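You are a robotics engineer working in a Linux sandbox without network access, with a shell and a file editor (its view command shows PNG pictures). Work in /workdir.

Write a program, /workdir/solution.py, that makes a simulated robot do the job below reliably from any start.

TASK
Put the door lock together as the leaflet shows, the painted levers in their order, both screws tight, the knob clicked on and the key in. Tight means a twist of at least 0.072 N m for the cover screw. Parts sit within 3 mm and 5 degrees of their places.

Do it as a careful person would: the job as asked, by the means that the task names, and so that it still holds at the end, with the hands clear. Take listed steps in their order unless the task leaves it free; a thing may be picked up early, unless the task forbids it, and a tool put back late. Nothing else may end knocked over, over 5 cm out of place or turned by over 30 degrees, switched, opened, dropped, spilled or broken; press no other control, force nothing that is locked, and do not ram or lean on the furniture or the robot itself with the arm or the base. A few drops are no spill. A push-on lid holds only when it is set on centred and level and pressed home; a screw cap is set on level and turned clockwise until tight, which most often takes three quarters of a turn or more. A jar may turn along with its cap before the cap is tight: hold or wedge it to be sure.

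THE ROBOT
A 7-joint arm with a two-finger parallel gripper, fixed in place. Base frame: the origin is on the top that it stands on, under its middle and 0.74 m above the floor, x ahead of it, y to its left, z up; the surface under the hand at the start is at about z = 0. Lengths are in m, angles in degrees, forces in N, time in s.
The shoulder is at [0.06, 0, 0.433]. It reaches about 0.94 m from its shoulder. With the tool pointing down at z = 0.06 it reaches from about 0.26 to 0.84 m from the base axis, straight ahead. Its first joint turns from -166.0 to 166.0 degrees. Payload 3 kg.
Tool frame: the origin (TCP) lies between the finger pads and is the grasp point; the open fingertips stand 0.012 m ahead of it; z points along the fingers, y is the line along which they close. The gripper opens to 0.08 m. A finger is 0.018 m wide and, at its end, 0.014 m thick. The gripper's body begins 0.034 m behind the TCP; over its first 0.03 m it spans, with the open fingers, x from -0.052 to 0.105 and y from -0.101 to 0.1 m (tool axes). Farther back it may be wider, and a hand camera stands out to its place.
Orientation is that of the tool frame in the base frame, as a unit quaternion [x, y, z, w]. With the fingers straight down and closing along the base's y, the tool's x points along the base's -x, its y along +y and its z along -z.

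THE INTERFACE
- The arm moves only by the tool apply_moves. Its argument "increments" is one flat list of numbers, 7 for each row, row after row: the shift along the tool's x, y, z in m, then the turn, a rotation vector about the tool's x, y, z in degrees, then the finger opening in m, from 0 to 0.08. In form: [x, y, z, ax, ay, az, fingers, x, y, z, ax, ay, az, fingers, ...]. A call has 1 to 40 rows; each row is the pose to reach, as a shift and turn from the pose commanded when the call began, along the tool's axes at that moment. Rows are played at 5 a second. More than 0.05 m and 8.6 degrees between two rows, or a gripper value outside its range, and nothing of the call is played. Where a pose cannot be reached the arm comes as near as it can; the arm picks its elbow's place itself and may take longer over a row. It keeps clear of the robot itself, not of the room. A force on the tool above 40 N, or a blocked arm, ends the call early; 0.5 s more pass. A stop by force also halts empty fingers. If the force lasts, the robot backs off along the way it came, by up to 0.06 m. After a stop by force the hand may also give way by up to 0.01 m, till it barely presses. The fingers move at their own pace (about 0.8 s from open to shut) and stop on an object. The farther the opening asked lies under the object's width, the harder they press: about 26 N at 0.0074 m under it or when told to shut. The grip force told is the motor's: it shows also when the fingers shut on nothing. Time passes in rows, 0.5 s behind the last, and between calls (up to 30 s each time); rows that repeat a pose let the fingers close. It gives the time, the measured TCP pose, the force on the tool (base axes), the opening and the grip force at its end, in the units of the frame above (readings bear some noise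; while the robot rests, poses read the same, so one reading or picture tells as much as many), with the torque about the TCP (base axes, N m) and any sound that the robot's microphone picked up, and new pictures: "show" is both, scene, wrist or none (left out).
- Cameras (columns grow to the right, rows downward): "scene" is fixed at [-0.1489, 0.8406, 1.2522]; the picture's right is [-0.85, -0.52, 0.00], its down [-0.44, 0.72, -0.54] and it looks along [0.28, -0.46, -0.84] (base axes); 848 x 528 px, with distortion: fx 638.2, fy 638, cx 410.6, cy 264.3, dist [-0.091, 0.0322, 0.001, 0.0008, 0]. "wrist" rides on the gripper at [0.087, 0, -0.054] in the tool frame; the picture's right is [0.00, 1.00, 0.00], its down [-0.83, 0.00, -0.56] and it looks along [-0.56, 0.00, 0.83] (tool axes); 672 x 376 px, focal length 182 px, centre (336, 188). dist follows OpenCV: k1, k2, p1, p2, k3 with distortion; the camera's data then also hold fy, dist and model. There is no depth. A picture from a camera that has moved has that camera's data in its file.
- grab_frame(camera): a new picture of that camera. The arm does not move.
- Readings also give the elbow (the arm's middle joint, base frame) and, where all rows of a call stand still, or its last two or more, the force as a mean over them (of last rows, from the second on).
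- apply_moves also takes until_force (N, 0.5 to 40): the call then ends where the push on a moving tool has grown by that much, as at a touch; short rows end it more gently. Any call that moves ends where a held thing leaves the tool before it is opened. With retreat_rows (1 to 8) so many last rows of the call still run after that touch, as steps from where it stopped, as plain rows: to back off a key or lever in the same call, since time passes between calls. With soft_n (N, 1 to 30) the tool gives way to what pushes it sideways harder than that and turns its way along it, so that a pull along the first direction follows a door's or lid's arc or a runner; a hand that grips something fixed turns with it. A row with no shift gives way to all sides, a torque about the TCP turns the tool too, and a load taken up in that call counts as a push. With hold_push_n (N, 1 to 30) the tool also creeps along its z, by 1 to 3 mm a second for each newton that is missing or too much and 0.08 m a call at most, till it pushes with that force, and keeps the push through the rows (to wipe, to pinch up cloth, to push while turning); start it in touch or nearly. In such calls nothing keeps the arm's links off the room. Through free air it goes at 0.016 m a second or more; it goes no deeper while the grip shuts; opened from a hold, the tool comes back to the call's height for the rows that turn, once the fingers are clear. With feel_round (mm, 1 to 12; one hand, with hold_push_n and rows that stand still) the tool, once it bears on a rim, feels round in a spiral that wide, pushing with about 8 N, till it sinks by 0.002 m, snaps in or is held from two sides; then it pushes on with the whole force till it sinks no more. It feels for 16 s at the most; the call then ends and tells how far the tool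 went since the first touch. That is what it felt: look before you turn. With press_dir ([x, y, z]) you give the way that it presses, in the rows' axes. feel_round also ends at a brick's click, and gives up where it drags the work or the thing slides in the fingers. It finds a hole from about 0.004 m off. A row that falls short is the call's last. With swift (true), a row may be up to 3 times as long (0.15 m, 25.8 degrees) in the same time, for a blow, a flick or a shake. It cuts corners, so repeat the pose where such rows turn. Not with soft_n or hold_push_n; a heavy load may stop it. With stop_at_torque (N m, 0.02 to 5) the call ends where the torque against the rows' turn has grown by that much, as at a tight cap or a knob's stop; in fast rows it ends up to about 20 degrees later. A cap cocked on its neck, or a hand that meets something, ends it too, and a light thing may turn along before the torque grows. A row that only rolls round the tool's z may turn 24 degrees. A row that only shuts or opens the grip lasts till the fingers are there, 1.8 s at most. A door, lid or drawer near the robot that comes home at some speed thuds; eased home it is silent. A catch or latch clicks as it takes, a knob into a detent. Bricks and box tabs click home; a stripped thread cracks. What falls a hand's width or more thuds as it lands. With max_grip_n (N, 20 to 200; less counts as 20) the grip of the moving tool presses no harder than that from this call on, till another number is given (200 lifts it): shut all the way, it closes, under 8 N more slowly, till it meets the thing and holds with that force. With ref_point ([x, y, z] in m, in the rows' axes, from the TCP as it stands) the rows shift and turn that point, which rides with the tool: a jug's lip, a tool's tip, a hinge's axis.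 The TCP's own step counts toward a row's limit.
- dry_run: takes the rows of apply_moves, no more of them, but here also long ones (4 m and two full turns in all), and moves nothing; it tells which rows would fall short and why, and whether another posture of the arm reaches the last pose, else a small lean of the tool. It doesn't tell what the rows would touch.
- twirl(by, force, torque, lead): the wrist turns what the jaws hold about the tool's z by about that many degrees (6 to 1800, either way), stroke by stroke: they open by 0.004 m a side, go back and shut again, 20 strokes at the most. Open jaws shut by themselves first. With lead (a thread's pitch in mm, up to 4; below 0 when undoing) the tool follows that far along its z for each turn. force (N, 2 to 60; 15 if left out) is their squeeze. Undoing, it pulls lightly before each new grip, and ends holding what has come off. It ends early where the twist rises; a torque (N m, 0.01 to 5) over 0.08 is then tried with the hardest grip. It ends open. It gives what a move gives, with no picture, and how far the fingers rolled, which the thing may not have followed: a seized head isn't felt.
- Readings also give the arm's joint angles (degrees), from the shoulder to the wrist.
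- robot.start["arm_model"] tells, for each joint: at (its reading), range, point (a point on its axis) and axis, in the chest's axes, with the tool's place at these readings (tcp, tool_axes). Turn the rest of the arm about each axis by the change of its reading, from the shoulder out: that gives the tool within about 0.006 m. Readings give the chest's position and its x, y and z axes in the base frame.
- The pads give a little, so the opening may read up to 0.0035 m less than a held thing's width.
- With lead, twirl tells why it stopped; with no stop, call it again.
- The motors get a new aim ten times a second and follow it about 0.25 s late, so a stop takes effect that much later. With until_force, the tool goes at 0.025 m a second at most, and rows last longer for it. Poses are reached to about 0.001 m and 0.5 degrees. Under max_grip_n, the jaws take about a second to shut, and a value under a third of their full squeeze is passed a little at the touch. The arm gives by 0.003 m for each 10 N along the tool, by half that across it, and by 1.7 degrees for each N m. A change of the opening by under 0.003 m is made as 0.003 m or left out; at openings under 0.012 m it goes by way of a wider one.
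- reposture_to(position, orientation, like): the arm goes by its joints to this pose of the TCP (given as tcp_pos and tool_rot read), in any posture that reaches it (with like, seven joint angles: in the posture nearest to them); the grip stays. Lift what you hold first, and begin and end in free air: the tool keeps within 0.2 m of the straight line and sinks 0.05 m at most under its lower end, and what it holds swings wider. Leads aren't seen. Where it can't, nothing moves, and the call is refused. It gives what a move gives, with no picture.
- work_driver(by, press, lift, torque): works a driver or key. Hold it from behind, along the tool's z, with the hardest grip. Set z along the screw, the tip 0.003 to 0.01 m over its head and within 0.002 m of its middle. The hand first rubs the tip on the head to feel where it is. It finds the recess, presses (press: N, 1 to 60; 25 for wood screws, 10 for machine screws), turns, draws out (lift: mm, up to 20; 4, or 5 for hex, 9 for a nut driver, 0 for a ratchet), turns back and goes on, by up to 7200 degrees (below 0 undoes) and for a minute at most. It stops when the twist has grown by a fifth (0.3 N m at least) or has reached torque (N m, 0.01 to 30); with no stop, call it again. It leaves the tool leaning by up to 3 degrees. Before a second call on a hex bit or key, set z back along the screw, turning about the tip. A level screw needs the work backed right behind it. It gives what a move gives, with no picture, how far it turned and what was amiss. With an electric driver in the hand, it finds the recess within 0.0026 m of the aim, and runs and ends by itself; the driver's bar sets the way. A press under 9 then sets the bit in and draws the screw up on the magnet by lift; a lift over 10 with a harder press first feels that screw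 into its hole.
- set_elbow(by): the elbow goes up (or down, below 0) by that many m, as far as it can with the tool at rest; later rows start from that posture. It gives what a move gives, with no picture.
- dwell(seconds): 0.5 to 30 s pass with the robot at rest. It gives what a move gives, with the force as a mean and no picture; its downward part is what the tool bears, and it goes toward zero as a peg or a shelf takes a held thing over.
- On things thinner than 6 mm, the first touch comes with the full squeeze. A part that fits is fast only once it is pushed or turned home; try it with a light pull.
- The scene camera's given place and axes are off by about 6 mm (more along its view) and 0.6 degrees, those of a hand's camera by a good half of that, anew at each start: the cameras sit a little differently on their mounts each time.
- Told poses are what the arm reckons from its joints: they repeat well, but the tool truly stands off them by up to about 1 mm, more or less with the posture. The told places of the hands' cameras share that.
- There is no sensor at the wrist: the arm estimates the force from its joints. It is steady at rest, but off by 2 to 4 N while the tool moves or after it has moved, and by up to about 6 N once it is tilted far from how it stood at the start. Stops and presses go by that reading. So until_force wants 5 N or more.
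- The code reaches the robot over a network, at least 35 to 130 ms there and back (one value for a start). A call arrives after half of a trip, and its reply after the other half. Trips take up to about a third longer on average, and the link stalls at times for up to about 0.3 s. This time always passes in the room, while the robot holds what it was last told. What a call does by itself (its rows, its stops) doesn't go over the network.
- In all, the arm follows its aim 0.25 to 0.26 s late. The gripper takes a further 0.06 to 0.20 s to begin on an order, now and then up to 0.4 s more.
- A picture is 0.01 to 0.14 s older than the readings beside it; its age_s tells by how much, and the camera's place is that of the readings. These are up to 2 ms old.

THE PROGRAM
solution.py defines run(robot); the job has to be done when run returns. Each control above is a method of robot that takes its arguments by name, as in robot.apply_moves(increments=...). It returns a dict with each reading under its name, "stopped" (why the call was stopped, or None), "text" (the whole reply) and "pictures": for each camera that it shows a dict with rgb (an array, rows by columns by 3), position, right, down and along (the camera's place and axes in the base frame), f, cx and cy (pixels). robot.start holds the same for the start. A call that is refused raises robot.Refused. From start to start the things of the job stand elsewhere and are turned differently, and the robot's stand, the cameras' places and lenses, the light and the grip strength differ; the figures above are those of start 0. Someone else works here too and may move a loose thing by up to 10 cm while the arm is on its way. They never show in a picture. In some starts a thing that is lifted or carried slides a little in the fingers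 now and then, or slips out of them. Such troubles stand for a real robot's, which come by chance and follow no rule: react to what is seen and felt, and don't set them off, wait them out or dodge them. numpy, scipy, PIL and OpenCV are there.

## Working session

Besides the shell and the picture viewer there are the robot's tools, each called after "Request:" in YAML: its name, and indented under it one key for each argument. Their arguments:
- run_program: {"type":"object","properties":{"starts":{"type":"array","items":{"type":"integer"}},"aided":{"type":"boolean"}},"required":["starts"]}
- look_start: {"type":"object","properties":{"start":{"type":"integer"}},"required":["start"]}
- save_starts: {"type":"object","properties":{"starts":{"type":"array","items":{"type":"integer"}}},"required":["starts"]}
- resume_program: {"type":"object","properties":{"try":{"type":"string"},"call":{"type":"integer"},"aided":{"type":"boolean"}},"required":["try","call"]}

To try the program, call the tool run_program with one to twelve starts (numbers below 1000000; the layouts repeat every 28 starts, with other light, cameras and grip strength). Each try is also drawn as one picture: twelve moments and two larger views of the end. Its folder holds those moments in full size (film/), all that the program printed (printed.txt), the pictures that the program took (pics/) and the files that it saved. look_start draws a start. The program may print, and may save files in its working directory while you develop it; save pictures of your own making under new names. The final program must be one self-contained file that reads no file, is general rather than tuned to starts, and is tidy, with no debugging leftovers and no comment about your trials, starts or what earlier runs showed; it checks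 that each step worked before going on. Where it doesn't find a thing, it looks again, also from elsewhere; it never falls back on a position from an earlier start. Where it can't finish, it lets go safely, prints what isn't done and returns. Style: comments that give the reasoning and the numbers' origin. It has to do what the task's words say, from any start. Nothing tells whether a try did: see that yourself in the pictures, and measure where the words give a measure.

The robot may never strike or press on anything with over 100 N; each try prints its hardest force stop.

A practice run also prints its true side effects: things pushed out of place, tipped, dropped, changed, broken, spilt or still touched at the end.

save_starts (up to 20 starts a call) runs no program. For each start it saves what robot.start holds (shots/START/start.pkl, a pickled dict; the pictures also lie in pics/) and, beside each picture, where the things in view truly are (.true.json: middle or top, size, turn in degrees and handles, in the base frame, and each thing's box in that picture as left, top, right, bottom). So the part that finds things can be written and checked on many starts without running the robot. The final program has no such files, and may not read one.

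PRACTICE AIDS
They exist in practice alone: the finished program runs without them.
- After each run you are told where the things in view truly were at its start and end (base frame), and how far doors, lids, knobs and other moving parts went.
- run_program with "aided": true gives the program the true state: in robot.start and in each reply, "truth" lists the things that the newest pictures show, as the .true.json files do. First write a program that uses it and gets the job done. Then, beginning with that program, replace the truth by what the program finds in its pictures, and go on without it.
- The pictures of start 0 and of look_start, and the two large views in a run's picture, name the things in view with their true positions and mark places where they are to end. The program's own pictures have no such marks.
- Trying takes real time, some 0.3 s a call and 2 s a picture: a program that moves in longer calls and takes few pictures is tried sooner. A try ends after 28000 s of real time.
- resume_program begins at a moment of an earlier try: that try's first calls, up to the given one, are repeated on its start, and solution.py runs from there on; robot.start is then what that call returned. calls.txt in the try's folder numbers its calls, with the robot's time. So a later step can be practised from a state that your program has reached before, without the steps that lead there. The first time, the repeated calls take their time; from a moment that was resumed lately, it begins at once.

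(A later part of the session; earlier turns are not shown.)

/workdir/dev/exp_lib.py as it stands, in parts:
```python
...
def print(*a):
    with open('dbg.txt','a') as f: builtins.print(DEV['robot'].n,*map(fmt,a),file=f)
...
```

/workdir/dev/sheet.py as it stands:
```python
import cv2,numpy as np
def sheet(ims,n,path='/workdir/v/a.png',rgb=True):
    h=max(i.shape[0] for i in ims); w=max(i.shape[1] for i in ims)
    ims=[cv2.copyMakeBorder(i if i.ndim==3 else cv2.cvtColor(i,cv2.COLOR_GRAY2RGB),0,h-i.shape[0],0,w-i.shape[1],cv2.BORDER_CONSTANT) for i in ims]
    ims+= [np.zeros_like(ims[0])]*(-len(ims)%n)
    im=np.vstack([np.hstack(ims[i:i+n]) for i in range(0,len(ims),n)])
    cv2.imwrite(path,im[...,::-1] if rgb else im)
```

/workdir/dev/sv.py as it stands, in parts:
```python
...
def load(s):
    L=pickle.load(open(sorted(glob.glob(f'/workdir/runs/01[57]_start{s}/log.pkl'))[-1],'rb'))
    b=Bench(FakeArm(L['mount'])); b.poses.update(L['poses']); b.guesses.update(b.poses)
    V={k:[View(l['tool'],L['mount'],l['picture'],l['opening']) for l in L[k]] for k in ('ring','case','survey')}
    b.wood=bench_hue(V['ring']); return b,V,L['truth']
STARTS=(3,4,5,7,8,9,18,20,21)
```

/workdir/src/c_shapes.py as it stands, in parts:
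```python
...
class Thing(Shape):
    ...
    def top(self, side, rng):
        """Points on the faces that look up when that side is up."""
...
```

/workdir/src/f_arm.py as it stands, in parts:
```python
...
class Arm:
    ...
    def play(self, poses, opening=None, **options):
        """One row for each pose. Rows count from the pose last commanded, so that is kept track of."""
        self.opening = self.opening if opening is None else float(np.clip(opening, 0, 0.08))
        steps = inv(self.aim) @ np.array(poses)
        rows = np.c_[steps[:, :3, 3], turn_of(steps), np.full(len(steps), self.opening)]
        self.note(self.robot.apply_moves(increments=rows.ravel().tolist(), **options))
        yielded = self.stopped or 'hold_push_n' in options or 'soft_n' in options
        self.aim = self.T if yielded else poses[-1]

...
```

```bash
cd /workdir/dev; cat ed.py lg.py sm.py; cat sv.py; ls ../runs/019_start0 ../runs/019_start0/film; ls ../shots
```

```text
def sub(f,*pairs):
    f='/workdir/src/'+[g for g in __import__('os').listdir('/workdir/src') if g.startswith(f+'_')][0]; s=open(f).read()
    for a,b in zip(pairs[::2],pairs[1::2]):
        if isinstance(a,tuple):
            assert s.count(a[0])==1,(s.count(a[0]),a); i=s.index(a[0]); j=s.index(a[1],i) if a[1] else len(s); s=s[:i]+b+s[j:]
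        else:
            assert s.count(a)==1,(s.count(a),a); s=s.replace(a,b)
    open(f,'w').write(s)
from sv import *
def logs(run,s):
    out=[]
    with open(f'/workdir/runs/{run}_start{s}/log.pkl','rb') as f:
        while True:
            try: out.append(pickle.load(f))
            except (EOFError,pickle.UnpicklingError): return out
def view_of(l):
    return View(l['tool'],l['mount'],dict(rgb=cv2.imdecode(l['png'],1),f=l['f'],cx=l['c'][0],cy=l['c'][1]),l['opening'])
def look_at(L,n): return [l for l in L if l['tag']=='look' and l['n']<=n][-1]
def est_at(L,n): return [l for l in L if l['tag']!='look' and l['n']<=n][-1]
def crop(v,S,T,size=380,pad=25,over=True,text='',others=()):
    uv=v.project(carry(T,S.corners)); c=(uv.min(0)+uv.max(0))/2; h=int((uv.max(0)-uv.min(0)).max()/2+pad); sc=size/(2*h)
    im=cv2.warpAffine(v.rgb,np.array([[sc,0,size/2-sc*c[0]],[0,sc,size/2-sc*c[1]]]),(size,size),flags=cv2.INTER_CUBIC)
    im=((im/max(im.max(),1))**.7*255).astype(np.uint8)
    if over:
        for p in (v.project(carry(T,S.points[v.edge_points(S,T,others)]))-c)*sc+size/2: cv2.circle(im,tuple((p*16).astype(int)),10,(255,0,255),-1,cv2.LINE_AA,4)
    cv2.putText(im,text,(3,14),0,.5,(0,255,0)); return im
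if __name__=='__main__':
    ims=[]; run=sys.argv[1]
    for a in sys.argv[2:]:
        s,ns=a.split(':'); L=logs(run,s)
        for n in ns.split(','):
            over=not n.endswith('-'); n=int(n.rstrip('-')); e=est_at(L,n); ims.append(crop(view_of(look_at(L,n)),THINGS[e['name']],e['T'],over=over,text=f"{s}:{n} {e['tag']}"))
    sheet(ims,4)
import sys,re,glob
# usage: sm.py RUN [starts]  : only the unusual lines
run=sys.argv[1]
for d in sorted(glob.glob(f'/workdir/runs/{run}_start*'),key=lambda d:int(d.split('start')[1])):
    if len(sys.argv)>2 and d.split('start')[1] not in sys.argv[2:]: continue
    s=int(d.split('start')[1]); print('==',s,'layout',s%28); last=''; tb=0; prev=None; rep=0
    try: lines=open(d+'/dbg.txt').read().splitlines()
    except FileNotFoundError: continue
    for l in lines:
        w=l.split()
        if len(w)<2 or not w[0].isdigit():
            if re.match(r'\w*(Error|Interrupt|Refused|Setback)',l): print('   ',loc,l[:150])
            if 'solution.py' in l: loc=l.split('line')[1]
            continue
        tag=w[1]; m=re.search(r'vs \[(.*)\]',l); v=[abs(float(x)) for x in m.group(1).split()] if m else []
        if v and 'screw' in l and max(v[:3])>25: v=[]; l=l[:m.start()]
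        bad=bool(v) and (max(v[:3])>2.6 or max(v[3:])>3)
        nums=[float(x) for x in re.findall(r'(?<= )-?\d+\.?\d*(?= |$)',re.sub(r'\[.*?\]|\(.*?\)','',l))]
        show=bad
        if tag=='survey': l=l.split()[0]+' survey '+' '.join(f'{a}:{b}' for a,b in re.findall(r"'([\w ]+)': (-?[\d.]+)",l) if float(b)<.8); show=len(l.split())>2
        elif tag=='FITTED': last=l
        elif tag=='inspect': show|=nums[1]<.72 or nums[0]<3
        elif tag=='plan': show=nums[0]>30 or '[] True' not in l
        elif tag=='standoff': show|=nums[0]<.4
        elif tag=='down': x=[abs(float(t)) for t in re.search(r'\[(.*?)\]',l).group(1).split()]; show=max(x)>1.8
        elif tag=='shut': show=abs(nums[0]-nums[1])>1.8
        elif tag=='held': show|=nums[0]<.35
        elif tag=='watch': x=[abs(float(t)) for t in re.search(r'\[(.*?)\]',l).group(1).split()]; show|=max(x)>1.2 or nums[1]<.35
        elif tag=='sight': x=[abs(float(t)) for t in re.search(r'\[(.*?)\]',l).group(1).split()]; show=max(x)>1.8 or nums[0]<.4
        elif tag=='peck': show|='(0, 0)' not in l or nums[1]-nums[0]>1.8
        elif tag=='check': show|=nums[0]<.4 or nums[1]>.7
        else: show=True
        if show:
            key=(tag,w[2] if len(w)>2 else '')
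            rep=rep+1 if tag in('watch','peck','sight') and prev and prev[0] in('watch','peck','sight') and key[1]==prev[1] else 0; prev=key
            l=re.sub(r'stopped in row \d+: the force.*','40N',l)
            if tag=='plan': l=l[:l.rindex('[')]
            if rep<2 and tag!='touch' and not (tag=='shut' and 'cover' in l): print(l[:130])
    print(last)
from ld import *
_p=print; exec(open('/workdir/dev/exp_lib.py').read()); print=_p; trace=lambda *a:None; Arm.look=_look; import ld; ld.trace=trace
class FakeArm(Arm):
    def __init__(s,m): s.mount=m; s.rng=np.random.default_rng(0); s.q=np.array([0,0,0,130,0,50,-40.]); s.T=tool_pose(s.q); s.refused=[]
def load(s):
    L=pickle.load(open(sorted(glob.glob(f'/workdir/runs/01[57]_start{s}/log.pkl'))[-1],'rb'))
    b=Bench(FakeArm(L['mount'])); b.poses.update(L['poses']); b.guesses.update(b.poses)
    V={k:[View(l['tool'],L['mount'],l['picture'],l['opening']) for l in L[k]] for k in ('ring','case','survey')}
    b.wood=bench_hue(V['ring']); return b,V,L['truth']
STARTS=(3,4,5,7,8,9,18,20,21)
../runs/019_start0:
calls.txt
dbg.txt
film
film.png
log.pkl
pics
printed.txt
solution.py
state129.pkl
state171.pkl
state210.pkl
state249.pkl
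state285.pkl
state332.pkl
state372.pkl
state407.pkl
state454.pkl
state520.pkl
state554.pkl
state803.pkl
state875.pkl
state919.pkl
trace.txt

../runs/019_start0/film:
00_0s.png
01_51s.png
02_101s.png
03_143s.png
04_226s.png
05_383s.png
06_586s.png
07_765s.png
08_943s.png
09_1101s.png
10_1358s.png
11_1736s.png
0
1
10
11
12
13
14
15
16
17
18
19
2
20
21
22
23
24
25
26
27
28
29
3
30
31
4
5
56
57
6
7
8
9
```

```bash
cd /workdir/dev; cat ld.py; python3 sm.py 019 0 13 7 | cut -c1-150
```

```text
import glob,pickle,sys,time
sys.path.insert(0,'/workdir/dev')
from sheet import sheet
for f in sorted(glob.glob('/workdir/src/[a-z]_*.py')): exec(compile(open(f).read(),f,'exec'))
np.set_printoptions(precision=2, suppress=True, linewidth=170)
def six(T): return np.r_[T[:3,3]*1000,turn_of(T)]
def draw(items,v,size=500,pad=12,gamma=.7):
    uvs=[v.project(carry(T,S.points[v.edge_points(S,T,[o for o in items if o[1] is not T])])) for S,T in items]; uv=np.concatenate(uvs)
    if not len(uv): return np.zeros((10,10,3),np.uint8)
    lo=np.maximum(uv.min(0)-pad,0).astype(int); hi=(uv.max(0)+pad).astype(int)
    im=v.rgb[lo[1]:hi[1],lo[0]:hi[0]]; sc=size/max(im.shape[:2])
    im=cv2.resize(((im/im.max())**gamma*255).astype(np.uint8),None,fx=sc,fy=sc,interpolation=cv2.INTER_CUBIC)
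    for p in (uv-lo+.5)*sc-.5: cv2.circle(im,tuple((p*16).astype(int)),8,(255,0,255),-1,cv2.LINE_AA,4)
    return im
COL={'red':(220,30,30),'blue':(40,60,230),'yellow':(230,210,0),'green':(20,160,70),'orange':(250,130,0),'brass':(170,140,40),'grey':(130,140,160),'wood':(225,200,160),'striped':(0,0,0)}
def top(poses,c=None,span=1100,size=520,extra=(),title=''):
    c=np.mean([T[:2,3] for n,T in poses.items()],0) if c is None else np.array(c[:2]); im=np.full((size,size,3),255,np.uint8)
    px=lambda p:((p[...,:2]-c)*[1,-1]/MM*size/span+size/2).round().astype(np.int32)
    for n,T in sorted(poses.items(),key=lambda i:(i[0] in PARTS,spot(i[1],THINGS[i[0]].middle)[2])):
        for lo,hi,r in THINGS[n].boxes:
            p=grid(*zip(lo,hi)) if not r else np.r_[level(circle((hi-lo)[0]/2,*(hi+lo)[:2]/2),lo[2]),level(circle((hi-lo)[0]/2,*(hi+lo)[:2]/2),hi[2])]
            h=cv2.convexHull(px(carry(T,p*MM)))
            if n not in('stand','leaflet'): cv2.fillConvexPoly(im,h,(255,0,255) if 'screw' in n else COL[THINGS[n].colour])
            cv2.polylines(im,[h],True,(255,0,255) if 'screw' in n else (60,60,60))
    for p in extra: cv2.circle(im,tuple(px(p)),1,(255,0,0),-1)
    cv2.putText(im,title,(4,16),0,.6,(255,0,0)); im[0]=im[:,0]=0; return im
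== 0 layout 0
129 survey spring:0.68
435 peck snib (0, 0) 0.0 18.05 True vs [0.1 0 -0.2 0.6 0.2]
441 peck snib (0.8, 0) 0.0 11.54 True vs [0 -0.6 0.2 -0.2 0.2]
474 watch spring 0.37 0.6 [0 0 -1.5 0 3.2 0] vs [1.9 0.2 0.7 1.1 0]
482 watch spring 0.48 0.7 [0 -0.1 -1.5 0 -3 -0.2] vs [1.5 0 2.2 1 0]
491 check spring 0.33 3.23 [-2.1 -6.1 0 0 0 178.9] vs [-4.6 1.8 -0.3 -0.3 0]
497 inspect spring 3 0.71 vs [1.2 3 -3 1.7 0]
497 spring: the hand cannot get at the spring.
507 spring: the hand cannot get at the spring.
518 inspect spring 3 0.68 vs [1.8 0.6 -3.3 1 0]
518 spring: the hand cannot get at the spring.
519 GAVE UP spring no way on with the spring
534 latch bolt: the hand cannot get at the latch bolt.
543 latch bolt: the hand cannot get at the latch bolt.
552 inspect latch bolt 3 1.09 vs [2.9 -0.1 0 -0.4 0]
552 latch bolt: the hand cannot get at the latch bolt.
553 GAVE UP latch bolt no way on with the latch bolt
570 plan cover 39.7 0.0 0.0 ['keep'] None 
579 plan keep 6.28 30.8 44.8 [] False 
619 plan cover 33.9 0.0 0.0 [] None 
627 dragged cover [-150.4 -181.7 -0.6 0.3 0.2 -0.1] 40N
640 plan cover 31.79 0.0 0.0 [] None 
646 cover: the arm would come too near its own body.
659 plan cover 29.12 0.0 0.0 [] None 
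668 dragged cover [87.4 205 78.2 0 0.1 0] 40N
686 plan cover 32.22 0.0 0.0 [] None 
693 dragged cover [36.7 -211.4 -0.1 0.1 0.2 0.1] 40N
705 plan cover 27.98 0.0 0.0 [] None 
712 dragged cover [35.3 -205.7 -13 0.1 0.3 -0.1] 40N
726 plan cover 28.43 0.0 0.0 [] None 
733 dragged cover [52.7 199.6 47.5 0 -0.2 0.1] 40N
746 plan cover 29.25 0.0 0.0 [] None 
753 dragged cover [-0.7 -1.4 0.1 0.1 0 0] None vs [-0.5 -10.4 -0.3 2.7 0]
803 check cover 0.78 0.85 [0 -0.7 0.2 0.2 -0.1 -0.1] vs [1.5 -0.4 -0.5 -0.3 0.2]
836 peck first screw (0, 0) 0.0 2.37 True 
837 watch first screw 0.47 0.59 [0 0 -1.5 0 0 0] 
872 first screw: the part slipped out of the fingers.
874 GAVE UP first screw Traceback (most recent call last):
     1071, in sight_ ValueError: need at least one array to concatenate
906 peck second screw (0, 0) 0.0 2.42 True vs [0.6 -1.1 2.8 0 0.3]
907 watch second screw 0.36 0.56 [0 0 -3.5 0 0 0] vs [0.9 -0.7 5.8 0 0.1]
929 twirl first screw None 1030.0 1.7
930 twirl first screw None 1080.0 4.1
931 twirl first screw the twist at the wrist rose to the torque asked for 261.0 4.2
941 twirl second screw None 1080.0 3.0
941 Traceback (most recent call last):
     2192, in late KeyboardInterrupt: watchdog
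919 FITTED second screw t=2292 cpu=123 sim=1426 mem=242
== 7 layout 7
115 survey driver:0.75 spring:0.79
182 peck deadbolt (0, 0) 0.0 3.21 True vs [0.3 -1 0.8 0.9 0.3]
188 peck deadbolt (0.8, 0) 0.0 2.4 True vs [0.5 -0.5 0 1 0.2]
249 plan blue lever 13.01 0.0 0.0 [] None 
261 dragged blue lever [-0.6 0.2 3.8 0 0.2 0.1] None vs [-0.8 2 4.4 -0.7 -12]
387 orange lever: the arm would come too near its own body.
394 plan orange lever 34.67 28.2 42.2 [] True 
492 watch spring 0.43 0.66 [0 0 -3.5 0 3.6 0] vs [0.6 -0.5 3.1 0.5 0]
499 watch spring 0.69 0.69 [0 0 0 0 0.1 0.1] vs [2 -1 3.2 -0.1 0]
607 peck cover (0, 0) 0.0 2.67 True vs [1 -1.1 -0.5 -0.1 -0.5]
614 check cover 0.8 1.48 [-0.2 0.7 1.6 1.6 0 0.3] vs [0.3 -0.6 -0.7 -0.1 0.6]
655 check cover 0.82 1.01 [0.8 -0.3 0.9 0 -0.1 0.4] vs [-0.1 0.2 -0.2 0.1 0.1]
751 twirl first screw None 1080.0 1.7
752 twirl first screw None 900.0 3.7
753 twirl first screw the twist at the wrist rose to the torque asked for 264.0 2.9
765 twirl second screw None 1080.0 2.1
766 twirl second screw None 1060.0 4.0
767 twirl second screw the twist at the wrist rose to the torque asked for 262.0 4.6
786 Traceback (most recent call last):
     2192, in late KeyboardInterrupt: watchdog
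743 FITTED second screw t=2034 cpu=92 sim=1161 mem=258
== 13 layout 13
200 peck deadbolt (0, 0) 0.0 1.91 True vs [-0.1 -0.4 1 0.9 -0.8]
310 plan latch bolt 2.68 8.0 22.0 [] False 
357 watch yellow lever 0.51 0.77 [0 -0.1 2.4 0 1.1 -0.3] vs [-0.7 0.5 -0.2 -0.2 -0.2]
453 peck orange lever (0, 0) 0.0 2.38 True vs [0.2 0.5 0.8 -0.2 0.1]
524 peck spring (0, 0) 0.0 2.72 True vs [0.2 0.3 0.3 -0.1 0]
531 check spring 0.35 2.93 [-1.8 -5.6 0 0 0 -179.6] vs [-5.4 2.1 -0.3 0.4 0]
540 inspect spring 3 0.82 vs [-1.8 1.5 -5.4 7.6 0]
540 spring: the hand cannot get at the spring.
548 inspect spring 3 0.8 vs [0 1.3 -3.5 -1.7 0]
548 spring: the hand cannot get at the spring.
556 inspect spring 3 0.79 vs [1 1.7 -2.3 -3.5 0]
556 spring: the hand cannot get at the spring.
557 GAVE UP spring no way on with the spring
594 peck latch bolt (0, 0) 0.0 20.09 True vs [-0.1 -0.2 0.4 0 0.1]
600 peck latch bolt (0.8, 0) 0.0 0.42 False vs [0.1 -0.1 -0.3 0.2 0.2]
620 plan cover 8.03 0.0 0.0 [] None 
627 dragged cover [-18.7 -23 -0.1 0 0 0] 40N
639 plan cover 58.97 12.0 26.0 [] True 
666 sight 0.0 [0.2 0 0 0 0 0]
668 peck cover (0, 0) 0.0 3.83 True vs [-0.1 0.3 -0.1 -0.1 -0.5]
672 sight 0.0 [0.2 0 0 0 0 0]
674 peck cover (0.8, 0) 0.0 1.04 True vs [0.1 -0.7 -0.3 0.3 0]
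681 check cover 0.79 0.76 [0.7 -0.1 0.6 -0.1 -0.2 0.4] vs [-0.1 -0.2 -0.6 0.3 0.2]
711 peck first screw (0, 0) 0.0 4.32 True vs [0.2 -0.3 0 0 -0.8]
717 peck first screw (0.8, 0) 0.0 4.32 True vs [0.2 -0.4 0.1 0 0.3]
777 twirl first screw None 980.0 1.7
778 twirl first screw None 900.0 2.6
779 twirl first screw the twist at the wrist rose to the torque asked for 293.0 3.9
789 twirl second screw None 1080.0 1.6
790 twirl second screw None 1080.0 3.8
791 twirl second screw the twist at the wrist rose to the torque asked for 64.0 4.1
855 Traceback (most recent call last):
     2192, in late KeyboardInterrupt: watchdog
832 FITTED keep t=2659 cpu=95 sim=1573 mem=247
```

View /workdir/start0/pics/000_scene.png

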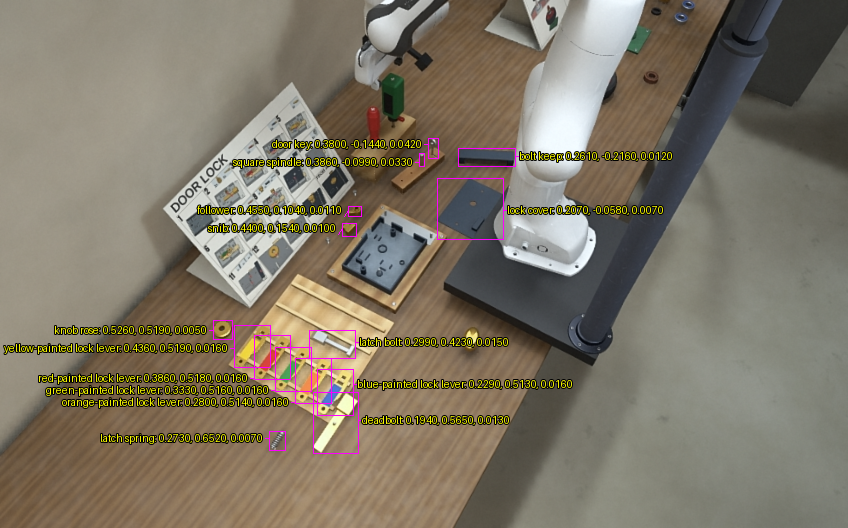

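```bash
cd /workdir/dev; grep -n "spring" ../runs/019_start13/dbg.txt | cut -c1-130 | head -20; python3 lg.py 019 13:531-,531,540-,540 0:491-,474-,482-,482 7:492-,492,499-,499; cat sheet.py
```

```text
1:134 survey [314.9 -14.4 -0.5 0 0.1 -90.1] {'case': 1.18, 'leafle': 1.07, 'driver': 0.85, 'rack': 0.99, 'pin bl': 1.3, 'cover': 1
131:502 inspect spring 3 0.9 vs [-1 1.6 -0.4 0.5 0]
132:502 plan spring 6.14 13.2 27.2 [] True [0 0 8.5 0 0 180]
133:507 standoff spring 0.66 vs [-0.8 1.1 -0.4 0.7 0]
134:509 down spring [-0.4 -0.3 -0.8 0 0.2 0] 0 False
135:511 shut spring 12.6 13.2 38.4
136:511 held spring 0.51 vs [-0.4 0.7 -0.4 -0.1 0]
137:514 watch spring 0.48 0.48 [0 0 0 0 0 0] vs [-0.8 0.4 -1 -0.1 0]
138:520 watch spring 0.57 0.57 [0 0 -0.1 0 -0.1 0] vs [-0.1 0.8 -0.2 0 0]
140:522 watch spring 0.56 0.56 [0 0 0 0 0 0.1] vs [0 0.1 -0.1 -0.1 0]
142:524 peck spring (0, 0) 0.0 2.72 True vs [0.2 0.3 0.3 -0.1 0]
143:525 watch spring 0.51 0.51 [0 0 -0.2 0 0 0.1] vs [0.1 0.8 0.3 -0.2 0]
144:531 check spring 0.35 2.93 [-1.8 -5.6 0 0 0 -179.6] vs [-5.4 2.1 -0.3 0.4 0]
145:540 inspect spring 3 0.82 vs [-1.8 1.5 -5.4 7.6 0]
146:540 spring: the hand cannot get at the spring.
147:548 inspect spring 3 0.8 vs [0 1.3 -3.5 -1.7 0]
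148:548 spring: the hand cannot get at the spring.
149:556 inspect spring 3 0.79 vs [1 1.7 -2.3 -3.5 0]
150:556 spring: the hand cannot get at the spring.
151:557 GAVE UP spring no way on with the spring
import cv2,numpy as np
def sheet(ims,n,path='/workdir/v/a.png',rgb=True):
    h=max(i.shape[0] for i in ims); w=max(i.shape[1] for i in ims)
    ims=[cv2.copyMakeBorder(i if i.ndim==3 else cv2.cvtColor(i,cv2.COLOR_GRAY2RGB),0,h-i.shape[0],0,w-i.shape[1],cv2.BORDER_CONSTANT) for i in ims]
    ims+= [np.zeros_like(ims[0])]*(-len(ims)%n)
    im=np.vstack([np.hstack(ims[i:i+n]) for i in range(0,len(ims),n)])
    cv2.imwrite(path,im[...,::-1] if rgb else im)
```

View /workdir/v/a.png

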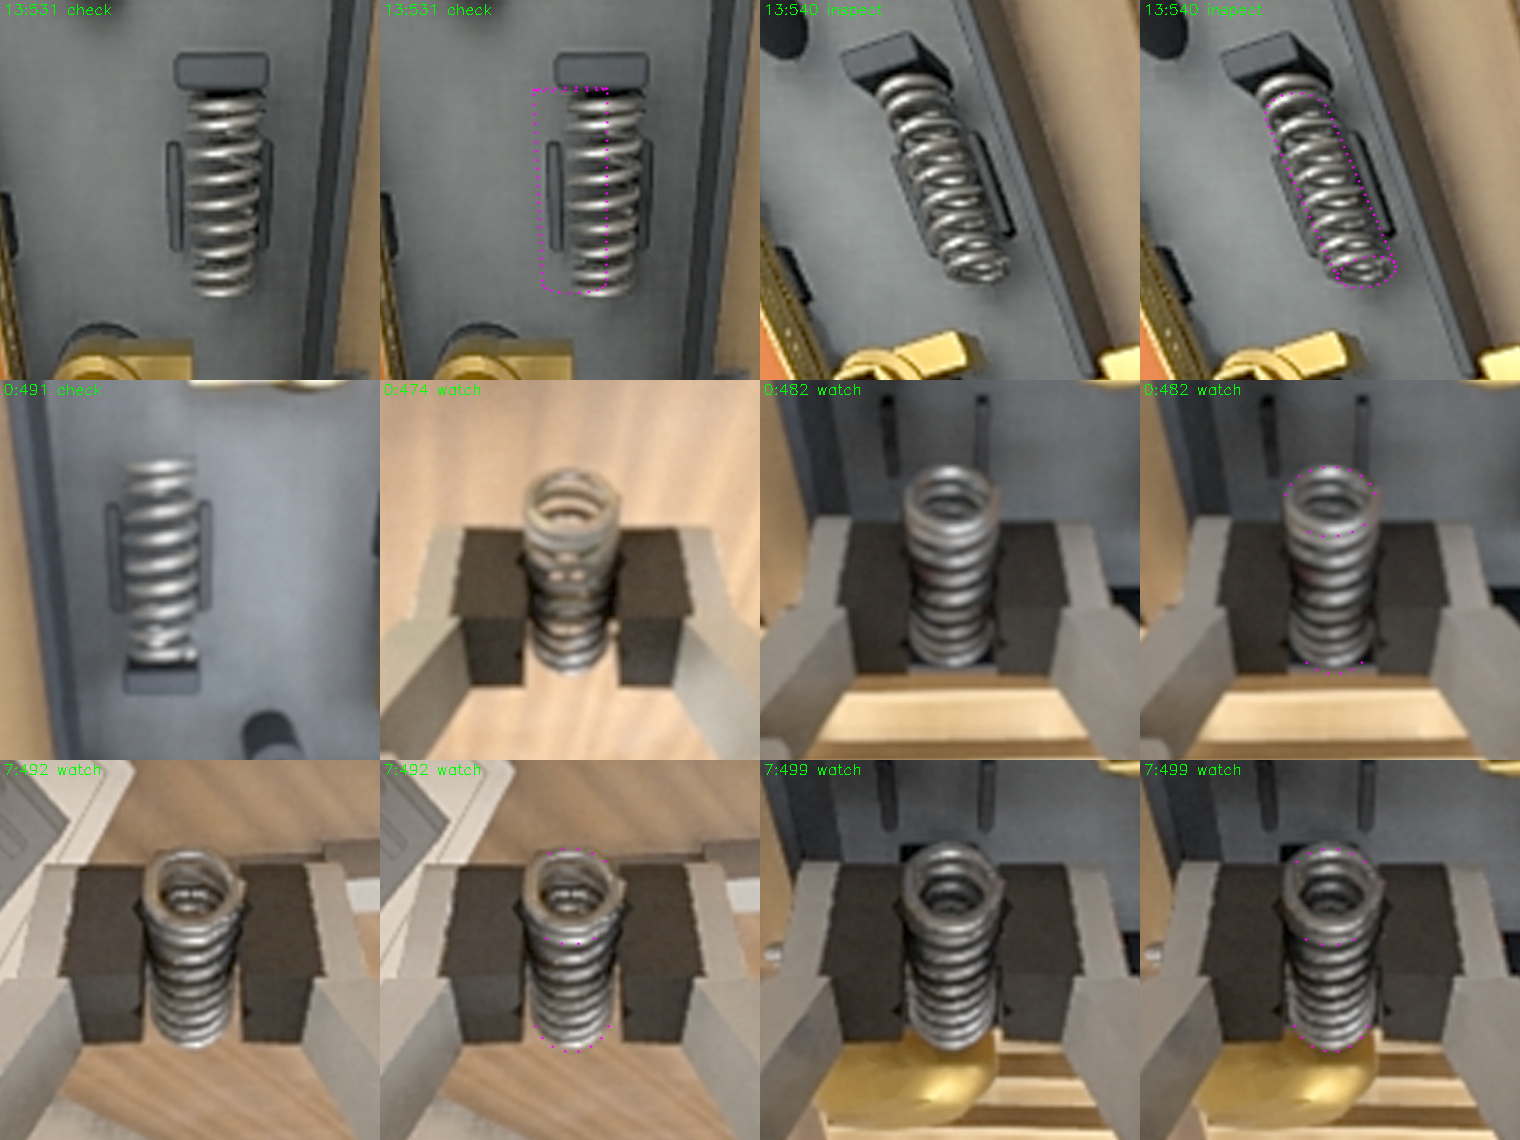

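```bash
cd /workdir/runs; t(){ awk -v a=$2 -v b=$3 '$1>=a && $1<=b' 019_start$1/trace.txt | sed 's/apply_moves //; s/.increments.: //' | cut -c1-330; echo; }; t 0 622 629; t 0 748 754; t 13 623 628; grep -h -A1 touch 019_start*/dbg.txt 018*/dbg.txt | grep -v '^--' | cut -c1-110 | head -70
```

```text
622 1.4s {(3, [-0.0, -0.0, 0.0, 0.0, -0.0, -0.0, 0.0])} -> t=983.1 p=[0.2299, -0.0683, 0.112] F=[1.2, 0.9, -0.3] w=0.0 q=[-8, 19, -1, 162, 153, 1, 37]  
623 0.2s dry_run {(6, [154.2, 183.8, 0.1, 0.0, -0.0, 0.0, 0.0])} -> every row is in reach
624 1.1s {(3, [-0.1, -0.1, 77.2, 0.0, -0.0, 0.0, 0.0])} -> t=984.3 p=[0.2298, -0.0692, 0.0344] F=[0.3, -1.6, 1.4] w=0.0 q=[5, 38, -10, 155, 153, 14, 43]  
625 1.5s {(4, [0.0, 0.0, 16.0, -0.0, -0.0, -0.0, 0.0]), 'until_force': 8} -> t=985.7 p=[0.2298, -0.069, 0.0186] F=[1.5, -0.5, 0.2] w=0.0 q=[8, 42, -12, 154, 152, 17, 46]  
626 2.4s {(6, [0.0, 0.0, 8.0, -0.0, -0.0, -0.0, 0.0]), 'until_force': 6} -> t=987.4 p=[0.23, -0.0686, 0.0148] F=[2.3, 0.4, -0.2] w=0.0 q=[8, 43, -12, 154, 153, 18, 46] stopped in row 6: the force on the tool passed its limit at 40 N (the readings are from after the stop); the commanded pose is now the measured one 
627 4.5s {(35, [154.0, 184.1, -0.8, -0.0, -0.0, 0.0, 0.0]), 'hold_push_n': 8, 'press_dir': [0.001, 0.004, 1.0]} -> t=989.1 p=[0.2324, -0.072, 0.0155] F=[2.4, 0.3, -1.3] w=0.0 q=[7, 42, -12, 153, 152, 18, 46] stopped in row 6: the force on the tool passed its limit at 40 N (the readings are from after the stop); the commanded pos
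628 1.5s {(3, [0.1, -0.1, -20.0, -0.0, 0.0, -0.0, 0.0])} -> t=990.3 p=[0.2315, -0.0722, 0.0348] F=[0.9, 0.5, -0.1] w=0.0 q=[7, 38, -12, 156, 151, 15, 46]  
629 1.1s {(3, [0.3, -0.4, -77.1, 0.0, -0.0, 0.0, 0.0])} -> t=991.4 p=[0.2314, -0.0718, 0.1122] F=[1.0, -1.1, -0.7] w=0.0 q=[0, 19, -5, 164, 142, 3, 52]  

748 1.3s {(3, [0.0, 0.0, 0.0, -0.0, 0.0, 0.0, 0.0])} -> t=1194.1 p=[0.2347, -0.102, 0.1123] F=[2.0, -0.3, 0.8] w=0.0 q=[-42, 20, -1, 159, -148, -1, -54]  
749 0.3s dry_run {(6, [141.3, 168.5, 0.2, -0.0, -0.0, -0.0, 0.0])} -> every row is in reach
750 1.6s {(3, [-0.2, 0.0, 77.1, -0.0, -0.0, -0.0, 0.0])} -> t=1195.3 p=[0.2347, -0.1021, 0.0343] F=[0.9, 0.1, 0.2] w=0.0 q=[-58, 38, 10, 153, -149, 13, -60]  
751 1.5s {(5, [-0.0, 0.0, 16.0, 0.0, -0.0, -0.0, 0.0]), 'until_force': 8} -> t=1196.9 p=[0.2343, -0.1019, 0.0193] F=[0.9, -0.2, 1.9] w=0.0 q=[-58, 42, 11, 152, -150, 14, -59]  
752 2.7s {(6, [0.0, 0.0, 8.0, -0.0, -0.0, -0.0, 0.0]), 'until_force': 6} -> t=1198.6 p=[0.2342, -0.1022, 0.0147] F=[1.2, 0.2, 2.4] w=0.0 q=[-59, 42, 11, 151, -150, 15, -59] stopped in row 6: the force on the tool changed by as much as was asked; the commanded pose now lies on the row's line, as far along as the tool got 
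753 18.6s {(32, [141.9, 168.2, 0.0, 0.0, 0.0, -0.0, 0.0]), 'hold_push_n': 8, 'press_dir': [-0.0, -0.0, 1.0]} -> t=1205.5 p=[0.3092, -0.3073, 0.0149] F=[-1.5, 3.9, 9.7] w=0.0 q=[-44, 51, -13, 116, -142, -17, -69]  
754 2.0s {(3, [-0.0, -0.0, -20.0, 0.0, 0.0, 0.0, 0.0])} -> t=1206.7 p=[0.31, -0.3086, 0.0321] F=[1.3, -0.8, -0.5] w=0.0 q=[-43, 49, -15, 117, -143, -19, -69]  

623 0.3s dry_run {(6, [25.6, 30.6, 0.2, 0.0, -0.0, -0.0, 0.0])} -> every row is in reach
624 1.7s {(3, [-0.2, -0.1, 77.5, 0.0, -0.0, -0.0, 0.0])} -> t=984.4 p=[0.1789, -0.2503, 0.0341] F=[-0.5, 1.2, -0.5] w=0.0 q=[-53, 39, -1, 141, 145, 0, 1]  
625 1.8s {(4, [0.0, -0.0, 16.0, -0.0, 0.0, -0.0, 0.0]), 'until_force': 8} -> t=985.7 p=[0.1788, -0.2503, 0.0184] F=[-0.1, 0.8, -0.4] w=0.0 q=[-51, 42, -2, 140, 146, 2, 1]  
626 2.8s {(6, [0.0, 0.0, 8.0, -0.0, 0.0, 0.0, 0.0]), 'until_force': 6} -> t=987.5 p=[0.1789, -0.2507, 0.0151] F=[0.1, 0.3, -0.2] w=0.0 q=[-51, 43, -2, 139, 146, 3, 2] stopped in row 6: the force on the tool changed by as much as was asked; the commanded pose now lies on the row's line, as far along as the tool got 
627 5.1s {(10, [25.7, 30.6, 0.1, 0.0, 0.0, 0.0, 0.0]), 'hold_push_n': 8, 'press_dir': [-0.001, -0.004, 1.0]} -> t=989.4 p=[0.183, -0.2604, 0.0148] F=[-0.6, 1.8, 1.5] w=0.0038 q=[-53, 43, -1, 138, 144, 1, 2] stopped in row 8: the force on the tool passed its limit at 40 N (the readings are from after the stop); the commanded pose
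628 1.4s {(3, [0.0, -0.0, -20.0, 0.0, 0.0, -0.0, 0.0])} -> t=990.6 p=[0.1814, -0.2586, 0.0348] F=[-1.9, 0.4, -0.4] w=0.0 q=[-55, 39, 1, 140, 143, -1, 3]  

626 touch cover [0.4 -0.2 0.1 0.2 0 -0.1] True
627 dragged cover [-150.4 -181.7 -0.6 0.3 0.2 -0.1] stopped in row 6: the force on the tool passed its limit a
667 touch cover [-1 0 -0.9 0 0.1 0] True
668 dragged cover [87.4 205 78.2 0 0.1 0] stopped in row 6: the force on the tool passed its limit at 40 N (th
692 touch cover [0.1 -0.1 0.1 0.1 0.2 0.1] True
693 dragged cover [36.7 -211.4 -0.1 0.1 0.2 0.1] stopped in row 7: the force on the tool passed its limit at 4
711 touch cover [0.4 -0.1 -0.2 0 0.2 -0.1] True
712 dragged cover [35.3 -205.7 -13 0.1 0.3 -0.1] stopped in row 7: the force on the tool passed its limit at 4
732 touch cover [-1.3 -0.1 -1.1 0 -0.2 0.1] True
733 dragged cover [52.7 199.6 47.5 0 -0.2 0.1] stopped in row 7: the force on the tool passed its limit at 40 
752 touch cover [0.1 0.1 0.3 0 0 0.1] True
753 dragged cover [-0.7 -1.4 0.1 0.1 0 0] None vs [-0.5 -10.4 -0.3 2.7 0]
642 touch second screw [0.3 0.2 -1.4 -0.1 0.1 0] True
643 dragged second screw [-1.8 -0.2 -1.1 -0.1 -0.1 0.1] None vs [3.5 3.8 -1.5 0 12.7]
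781 touch cover [-0.1 -0.4 -0.8 0.1 0 0] True
782 dragged cover [-40.9 -34 -0.6 0.1 0 0] stopped in row 9: the force on the tool passed its limit at 40 N (t
811 touch cover [0.3 0.1 -0.1 0 0.1 0] True
812 dragged cover [0.7 -136.1 -0.1 0.1 0 0.1] stopped in row 6: the force on the tool passed its limit at 40 N
830 touch cover [0.3 -0.3 -0.6 0.1 -0.2 -0.1] True
831 dragged cover [10.6 -58.4 -0.6 0.1 -0.2 -0.1] stopped in row 6: the force on the tool passed its limit at 
852 touch cover [-0.4 0.3 -0.3 -0.2 -0.1 0.2] True
853 dragged cover [55.6 -0.7 -0.6 0 0 0.3] stopped in row 7: the force on the tool passed its limit at 40 N (t
626 touch cover [-0.1 0 -0.4 -0.2 0 0] True
627 dragged cover [-18.7 -23 -0.1 0 0 0] stopped in row 8: the force on the tool passed its limit at 40 N (the
777 touch cover [0.2 -0.6 -0.1 0.1 0 0.1] True
778 dragged cover [-102.6 -58.9 0.1 0.1 0 0.1] stopped in row 6: the force on the tool passed its limit at 40 
808 touch cover [0.2 0.5 -0.5 0 0 0] True
809 dragged cover [-101 -58.3 -0.5 0 0 0] stopped in row 6: the force on the tool passed its limit at 40 N (th
974 touch cover [-0.9 0.2 -1.2 0 0 0] True
975 dragged cover [28.9 194.1 16.2 0 0 0] stopped in row 6: the force on the tool passed its limit at 40 N (th
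996 touch cover [0.3 0.7 -0.3 -0.1 -0.1 0.1] True
997 dragged cover [34.2 -191.1 -0.4 -0.1 -0.1 0.2] stopped in row 6: the force on the tool passed its limit at
1016 touch cover [0.4 0 0.5 0 0 0] True
1017 dragged cover [-34.2 -195.4 0.6 0.1 0.1 0.1] stopped in row 6: the force on the tool passed its limit at 
660 touch cover [0.1 -0.1 -0.1 0.2 -0.1 -0.1] True
661 dragged cover [-1.3 -0.6 -0.2 0.2 -0.1 -0.1] None vs [0.3 -4.3 -0.6 1.4 0]
780 touch cover [-0.4 0.4 -0.4 -0.1 -0.1 0.1] True
781 dragged cover [-0.2 -0.2 -0.4 -0.1 -0.1 0.1] None vs [-2.4 -28.8 -0.2 6 0]
805 touch cover [-0.5 -0.4 -0.3 0 0 -0.1] True
806 dragged cover [-9.6 12.3 -0.5 0.1 0.1 0] stopped in row 7: the force on the tool passed its limit at 40 N 
820 touch cover [0.2 0 -0.3 -0.2 0.1 -0.1] True
821 dragged cover [-31.2 -11 -0.3 0 0 -0.1] stopped in row 7: the force on the tool passed its limit at 40 N (
844 touch cover [0 0 -0.1 0 0.2 0.2] True
845 dragged cover [-29.1 -10.4 -0.3 0 0.2 0.2] stopped in row 7: the force on the tool passed its limit at 40 
860 touch cover [-0.1 0.6 -0.3 0 0.1 0.1] True
861 dragged cover [-0.1 -1.1 -0.6 0.1 0.1 0.2] None vs [-0.7 -14.2 -0.3 -0.7 0]
602 touch cover [1 0.5 -0.2 -0.1 0 0.2] True
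603 dragged cover [-28.4 23.9 -0.5 -0.2 0 0.3] stopped in row 6: the force on the tool passed its limit at 40 
623 touch cover [-0.2 0 -0.2 0.1 0 0.1] True
624 dragged cover [-17.5 -1 -0.2 0.1 0 0.1] stopped in row 6: the force on the tool passed its limit at 40 N (
644 touch cover [0.3 -0.3 -0.1 -0.1 0.1 -0.1] True
645 dragged cover [7.1 37.2 -0.2 -0.1 0.1 -0.1] stopped in row 6: the force on the tool passed its limit at 40
668 touch cover [0.1 0.1 -0.2 0.1 0.1 -0.2] True
669 dragged cover [-32.7 11.8 -0.1 0.1 0.1 -0.2] stopped in row 7: the force on the tool passed its limit at 4
690 touch cover [-0.1 0 -0.2 0.1 0 0] True
691 dragged cover [-12.5 0.9 -0.2 0.1 -0.1 0] stopped in row 7: the force on the tool passed its limit at 40 N
708 touch cover [-1 0 -0.6 -0.1 0.1 0] True
709 dragged cover [11.8 -0.7 6.7 -0.2 0.2 0] stopped in row 7: the force on the tool passed its limit at 40 N 
732 touch cover [0.4 -0.4 -0.4 0 -0.1 0.1] True
733 dragged cover [-14.9 8.4 0 0 -0.1 0.1] stopped in row 7: the force on the tool passed its limit at 40 N (t
756 touch cover [-0.2 0.2 0 -0.1 -0.1 0.2] True
757 dragged cover [6.4 -9.7 0 0.1 0 0.2] stopped in row 7: the force on the tool passed its limit at 40 N (the
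260 touch blue lever [0 -0.8 -0.4 0 0.2 0.1] True
261 dragged blue lever [-0.6 0.2 3.8 0 0.2 0.1] None vs [-0.8 2 4.4 -0.7 -12]
648 touch cover [0.3 0.1 -0.4 -0.1 0 0.1] True
649 dragged cover [-0.9 -0.6 -0.3 0 -0.1 0] None vs [0.9 -3.4 -0.6 0 0]
```

```bash
cd /workdir/runs; for d in 018_* 019_*; do grep "limit at 40" $d/trace.txt | grep -v hold_push | while read n rest; do echo "$d $n $(awk -v n=$n '$1>=n' $d/dbg.txt | head -1 | cut -c1-70)"; done; done | head -50; cat 019_start0/printed.txt | tail -5; sed -n 626,629p 019_start0/calls.txt | cut -c1-300; grep -l hold_push */trace.txt
```

```text
018_start1 591 592 shut orange lever 27.0 28.2 31.1
018_start10 275 275 peck red lever (0, 0) 1.0 2.28 True vs [-0.6 0.7 0.7 0.4 0.3]
019_start0 626 626 touch cover [0.4 -0.2 0.1 0.2 0 -0.1] True
019_start2 974   File "solution.py", line 2212, in persist
626 987.4 s apply_moves
627 989.1 s apply_moves
628 990.3 s apply_moves
629 991.4 s apply_moves
018_start1/trace.txt
018_start10/trace.txt
018_start12/trace.txt
019_start0/trace.txt
019_start11/trace.txt
019_start13/trace.txt
019_start19/trace.txt
019_start2/trace.txt
019_start22/trace.txt
019_start5/trace.txt
019_start6/trace.txt
019_start7/trace.txt
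```

```bash
cd /workdir/dev; cat tp.py | head -50; cat smoke.py | head -80; python3 - <<'E'
import json,glob
print(glob.glob('/workdir/shots/0/*')+glob.glob('/workdir/shots/0/pics/*'))
d=json.load(open(glob.glob('/workdir/shots/0/pics/*scene*.true.json')[0]))
print(str(d)[:700])
E
```

```text
from sv import *
def pitch(G): return round(float(np.degrees(np.arcsin(G[2,0]))))
def advance(b,n,chain,o):
    P=Planner(b,n); st=STEPS[n]
    top=[x for x in P.lying_on() if x not in chain]
    if top: o.append(f'[{top[0][:6]} on {n[:6]}]'); return advance(b,top[0],chain+[n],o)
    p,pl=P.next_move([],bool(chain))
    if not p: o.append(f'NONE {n}'); return None
    if p.in_the_way:
        x=[x for x in p.in_the_way if x not in chain]
        if not x: o.append(f'CYCLE {n}'); return None
        o.append(f'[{x[0][:6]} by {n[:6]}]'); return advance(b,x[0],chain+[n],o)
    if p.width==0:
        o.append(f'drag {n[:6]} {(p.path[2]-p.path[3])[:2,3]*1000//1} p{pitch(p.path[0])} at {(inv(P.T)@p.path[3])[:2,3]*1000//1}'); b.note(n,p.path[2]@inv(p.path[3])@P.T); return False
    g=inv(P.T)@p.path[0]; S=P.setting(g,p.width,pl); seat=S.place.in_lock; S=S._replace(place=S.place.T); b.note(n,S.place if tilt_of(S.place)>30 or tilt_of(S.place)<1 else pose(S.place[:3,3]*[1,1,0]))
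    if VERB or not seat or p.cost>25: o.append(f"{'' if seat else 'park '}{n[:6]} c{p.cost:.0f} w{p.width*1000:.0f}+{(p.opening-p.width)*1000:.0f} p{pitch(p.path[0])}/{pitch(S.place@g)} d{S.drop} {(g[:3,3]*1000).round() if VERB else ''}")
    return seat
VERB=len(sys.argv)==2
for s in map(int,sys.argv[1:]):
    b=Bench(FakeArm(TOLD_MOUNT)); b.poses=pickle.load(open(f'/tmp/poses{s}.pkl','rb')); b.guesses=dict(b.poses); t=time.time(); o=[]
    for n in STEPS:
        if n not in b.poses: continue
        for k in range(8):
            r=advance(b,n,[],o)
            if r is not False: break
        b.note(n,b.poses['case']@STEPS[n].seat); b.fitted.append(n)
        if VERB: print('%.1f'%(time.time()-t),'; '.join(o),flush=True); o=[]
    print(s,'%.0fs'%(time.time()-t),'; '.join(o),flush=True)
from sv import *
class Fake:
    class Refused(Exception): pass
    def __init__(s): s.q=np.array([0,0,0,130,0,50,-40.]); s.T=tool_pose(s.q); s.w=.08; s.clock=0; s.n=0; s.pics=0; s.start=s.reply(); s.shut=0
    def reply(s,**k): s.n+=1; return {'stopped':None,'text':'heard: snap','joint angles':s.q,'ft_force':[0,0,0],'tcp_pos':s.T[:3,3],'tool_rot':Rotation.from_matrix(s.T[:3,:3]).as_quat(),'gripper_width':s.w,'grip_force':0,'clock':s.clock,'pictures':{'wrist':dict(rgb=np.zeros((376,672,3),np.uint8),f=182,cx=336,cy=188,position=(s.T@TOLD_MOUNT)[:3,3],right=(s.T@TOLD_MOUNT)[:3,0],down=(s.T@TOLD_MOUNT)[:3,1],along=(s.T@TOLD_MOUNT)[:3,2])},**k}
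    def apply_moves(s,increments,**k):
        r=np.reshape(increments,(-1,7)); assert len(r)<=40; P=s.T@pose(r[:,:3],turn(r[:,3:6])); D=inv(np.r_[[s.T],P[:-1]])@P
        assert length(D[:,:3,3]).max()<.05 and length(turn_of(D)).max()<8.6
        s.q=follow([s.q],P[::-4][::-1])[-1,0]; s.T=P[-1]; s.w=r[-1,6] or s.shut; s.clock+=.5+.2*len(r); s.pics+='show' in k; return s.reply()
    def reposture_to(s,position,orientation,like): s.q=np.array(like); s.T=tool_pose(s.q); s.clock+=2; return s.reply()
    def dry_run(s,increments): return {'text':''}
    def twirl(s,**k): return s.reply(stopped='torque asked')
for st in map(int,sys.argv[1:]):
    R=Fake(); j=Job(R); b=j.bench; b.poses=pickle.load(open(f'/tmp/poses{st}.pkl','rb')); b.guesses=dict(b.poses); b.wood=np.zeros(2); b.unknown_height=60; t=time.time()
    j.get_bearings=lambda:None; rng=np.random.default_rng(0)
    ld.fit=lambda S,T,*a,**k:(T,.8 if rng.random()>.02 else .5)
    def seek(n,*a):
        b.merits[n]=1
        if n in b.guesses: T=b.guesses[n]; b.note(n,T if tilt_of(T)>20 or 'screw' not in n else pose(T[:3,3]))
        return n in b.poses
    b.seek=seek; b.weigh=lambda v:None; b.review=lambda n:None
    def take(n,p): R.shut=p.width; Hand.take(j.hand,n,p)
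    def drag(n,p): R.shut=0; Hand.drag(j.hand,n,p)
    j.hand.take=take; j.hand.drag=drag
    try: j.assemble()
    except Setback as e: print(e); j.free_hand()
    print(st,'calls',R.n,'pics',R.pics,'sim %d cpu %d'%(R.clock,time.time()-t))
['/workdir/shots/0/start.pkl', '/workdir/shots/0/pics', '/workdir/shots/0/pics/000_wrist.true.json', '/workdir/shots/0/pics/000_scene.png', '/workdir/shots/0/pics/000_wrist.json', '/workdir/shots/0/pics/000_scene.json', '/workdir/shots/0/pics/000_scene.true.json', '/workdir/shots/0/pics/000_wrist.png']
{'time_s': 0.0, 'things': [{'name': 'deadbolt', 'centre': [0.194, 0.565, 0.013], 'size': [0.124, 0.03, 0.019], 'yaw': -89.0, 'tilt': 15, 'foot_top_z': [0.0, 0.026], 'box': [313, 392, 358, 453]}, {'name': 'red-painted lock lever', 'centre': [0.386, 0.518, 0.016], 'size': [0.102, 0.026, 0.002], 'yaw': -88.0, 'tilt': 0, 'foot_top_z': [0.015, 0.018], 'box': [254, 335, 290, 379]}, {'name': 'blue-painted lock lever', 'centre': [0.229, 0.513, 0.016], 'size': [0.102, 0.027, 0.002], 'yaw': -88.0, 'tilt': 0, 'foot_top_z': [0.015, 0.018], 'box': [317, 369, 353, 415]}, {'name': 'yellow-painted lock lever', 'centre': [0.436, 0.519, 0.016], 'size': [0.102, 0.029, 0.002], 'yaw': -88.0, 'tilt': 0, 'foot_top
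```

```bash
cd /workdir/dev; ls /tmp/poses*.pkl; mkdir -p poses; cat > mkposes.py <<'E'
from sv import *
import re
for s in STARTS:
    pickle.dump(pickle.load(open(f'/tmp/poses{s}.pkl','rb')),open(f'poses/{s}.pkl','wb')) if os.path.exists(f'/tmp/poses{s}.pkl') and not os.path.exists(f'poses/{s}.pkl') else 0
for d in sorted(glob.glob('/workdir/runs/0[1-9]*')):
    f=sorted(glob.glob(d+'/state*.pkl'),key=lambda f:int(re.findall(r'\d+',f)[-1]))
    if f and 'survey' in open(d+'/dbg.txt').read():
        st=pickle.load(open(f[0],'rb')); s=int(d.split('start')[1])
        pickle.dump(st['poses'],open(f'poses/{s%28}.pkl','wb')); pickle.dump(st,open(f'poses/state{s}.pkl','wb'))
E
python3 mkposes.py; ls poses; cat > t.py <<'E'
from sv import *
ims=[]
for s in map(int,sys.argv[1:]):
    P=pickle.load(open(f'poses/{s}.pkl','rb')); ims.append(top(P,span=1150,size=500,title=str(s)))
sheet(ims,4)
E
python3 t.py 0 2 6 10 11 12 13 19 21 22 4 8
```

```text
/tmp/poses18.pkl
/tmp/poses20.pkl
/tmp/poses21.pkl
/tmp/poses3.pkl
/tmp/poses4.pkl
/tmp/poses5.pkl
/tmp/poses7.pkl
/tmp/poses8.pkl
/tmp/poses9.pkl
0.pkl
1.pkl
10.pkl
11.pkl
12.pkl
13.pkl
17.pkl
18.pkl
19.pkl
2.pkl
20.pkl
21.pkl
22.pkl
26.pkl
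3.pkl
4.pkl
5.pkl
6.pkl
7.pkl
8.pkl
9.pkl
state0.pkl
state1.pkl
state10.pkl
state11.pkl
state12.pkl
state13.pkl
state17.pkl
state19.pkl
state2.pkl
state22.pkl
state26.pkl
state5.pkl
state6.pkl
state7.pkl
```

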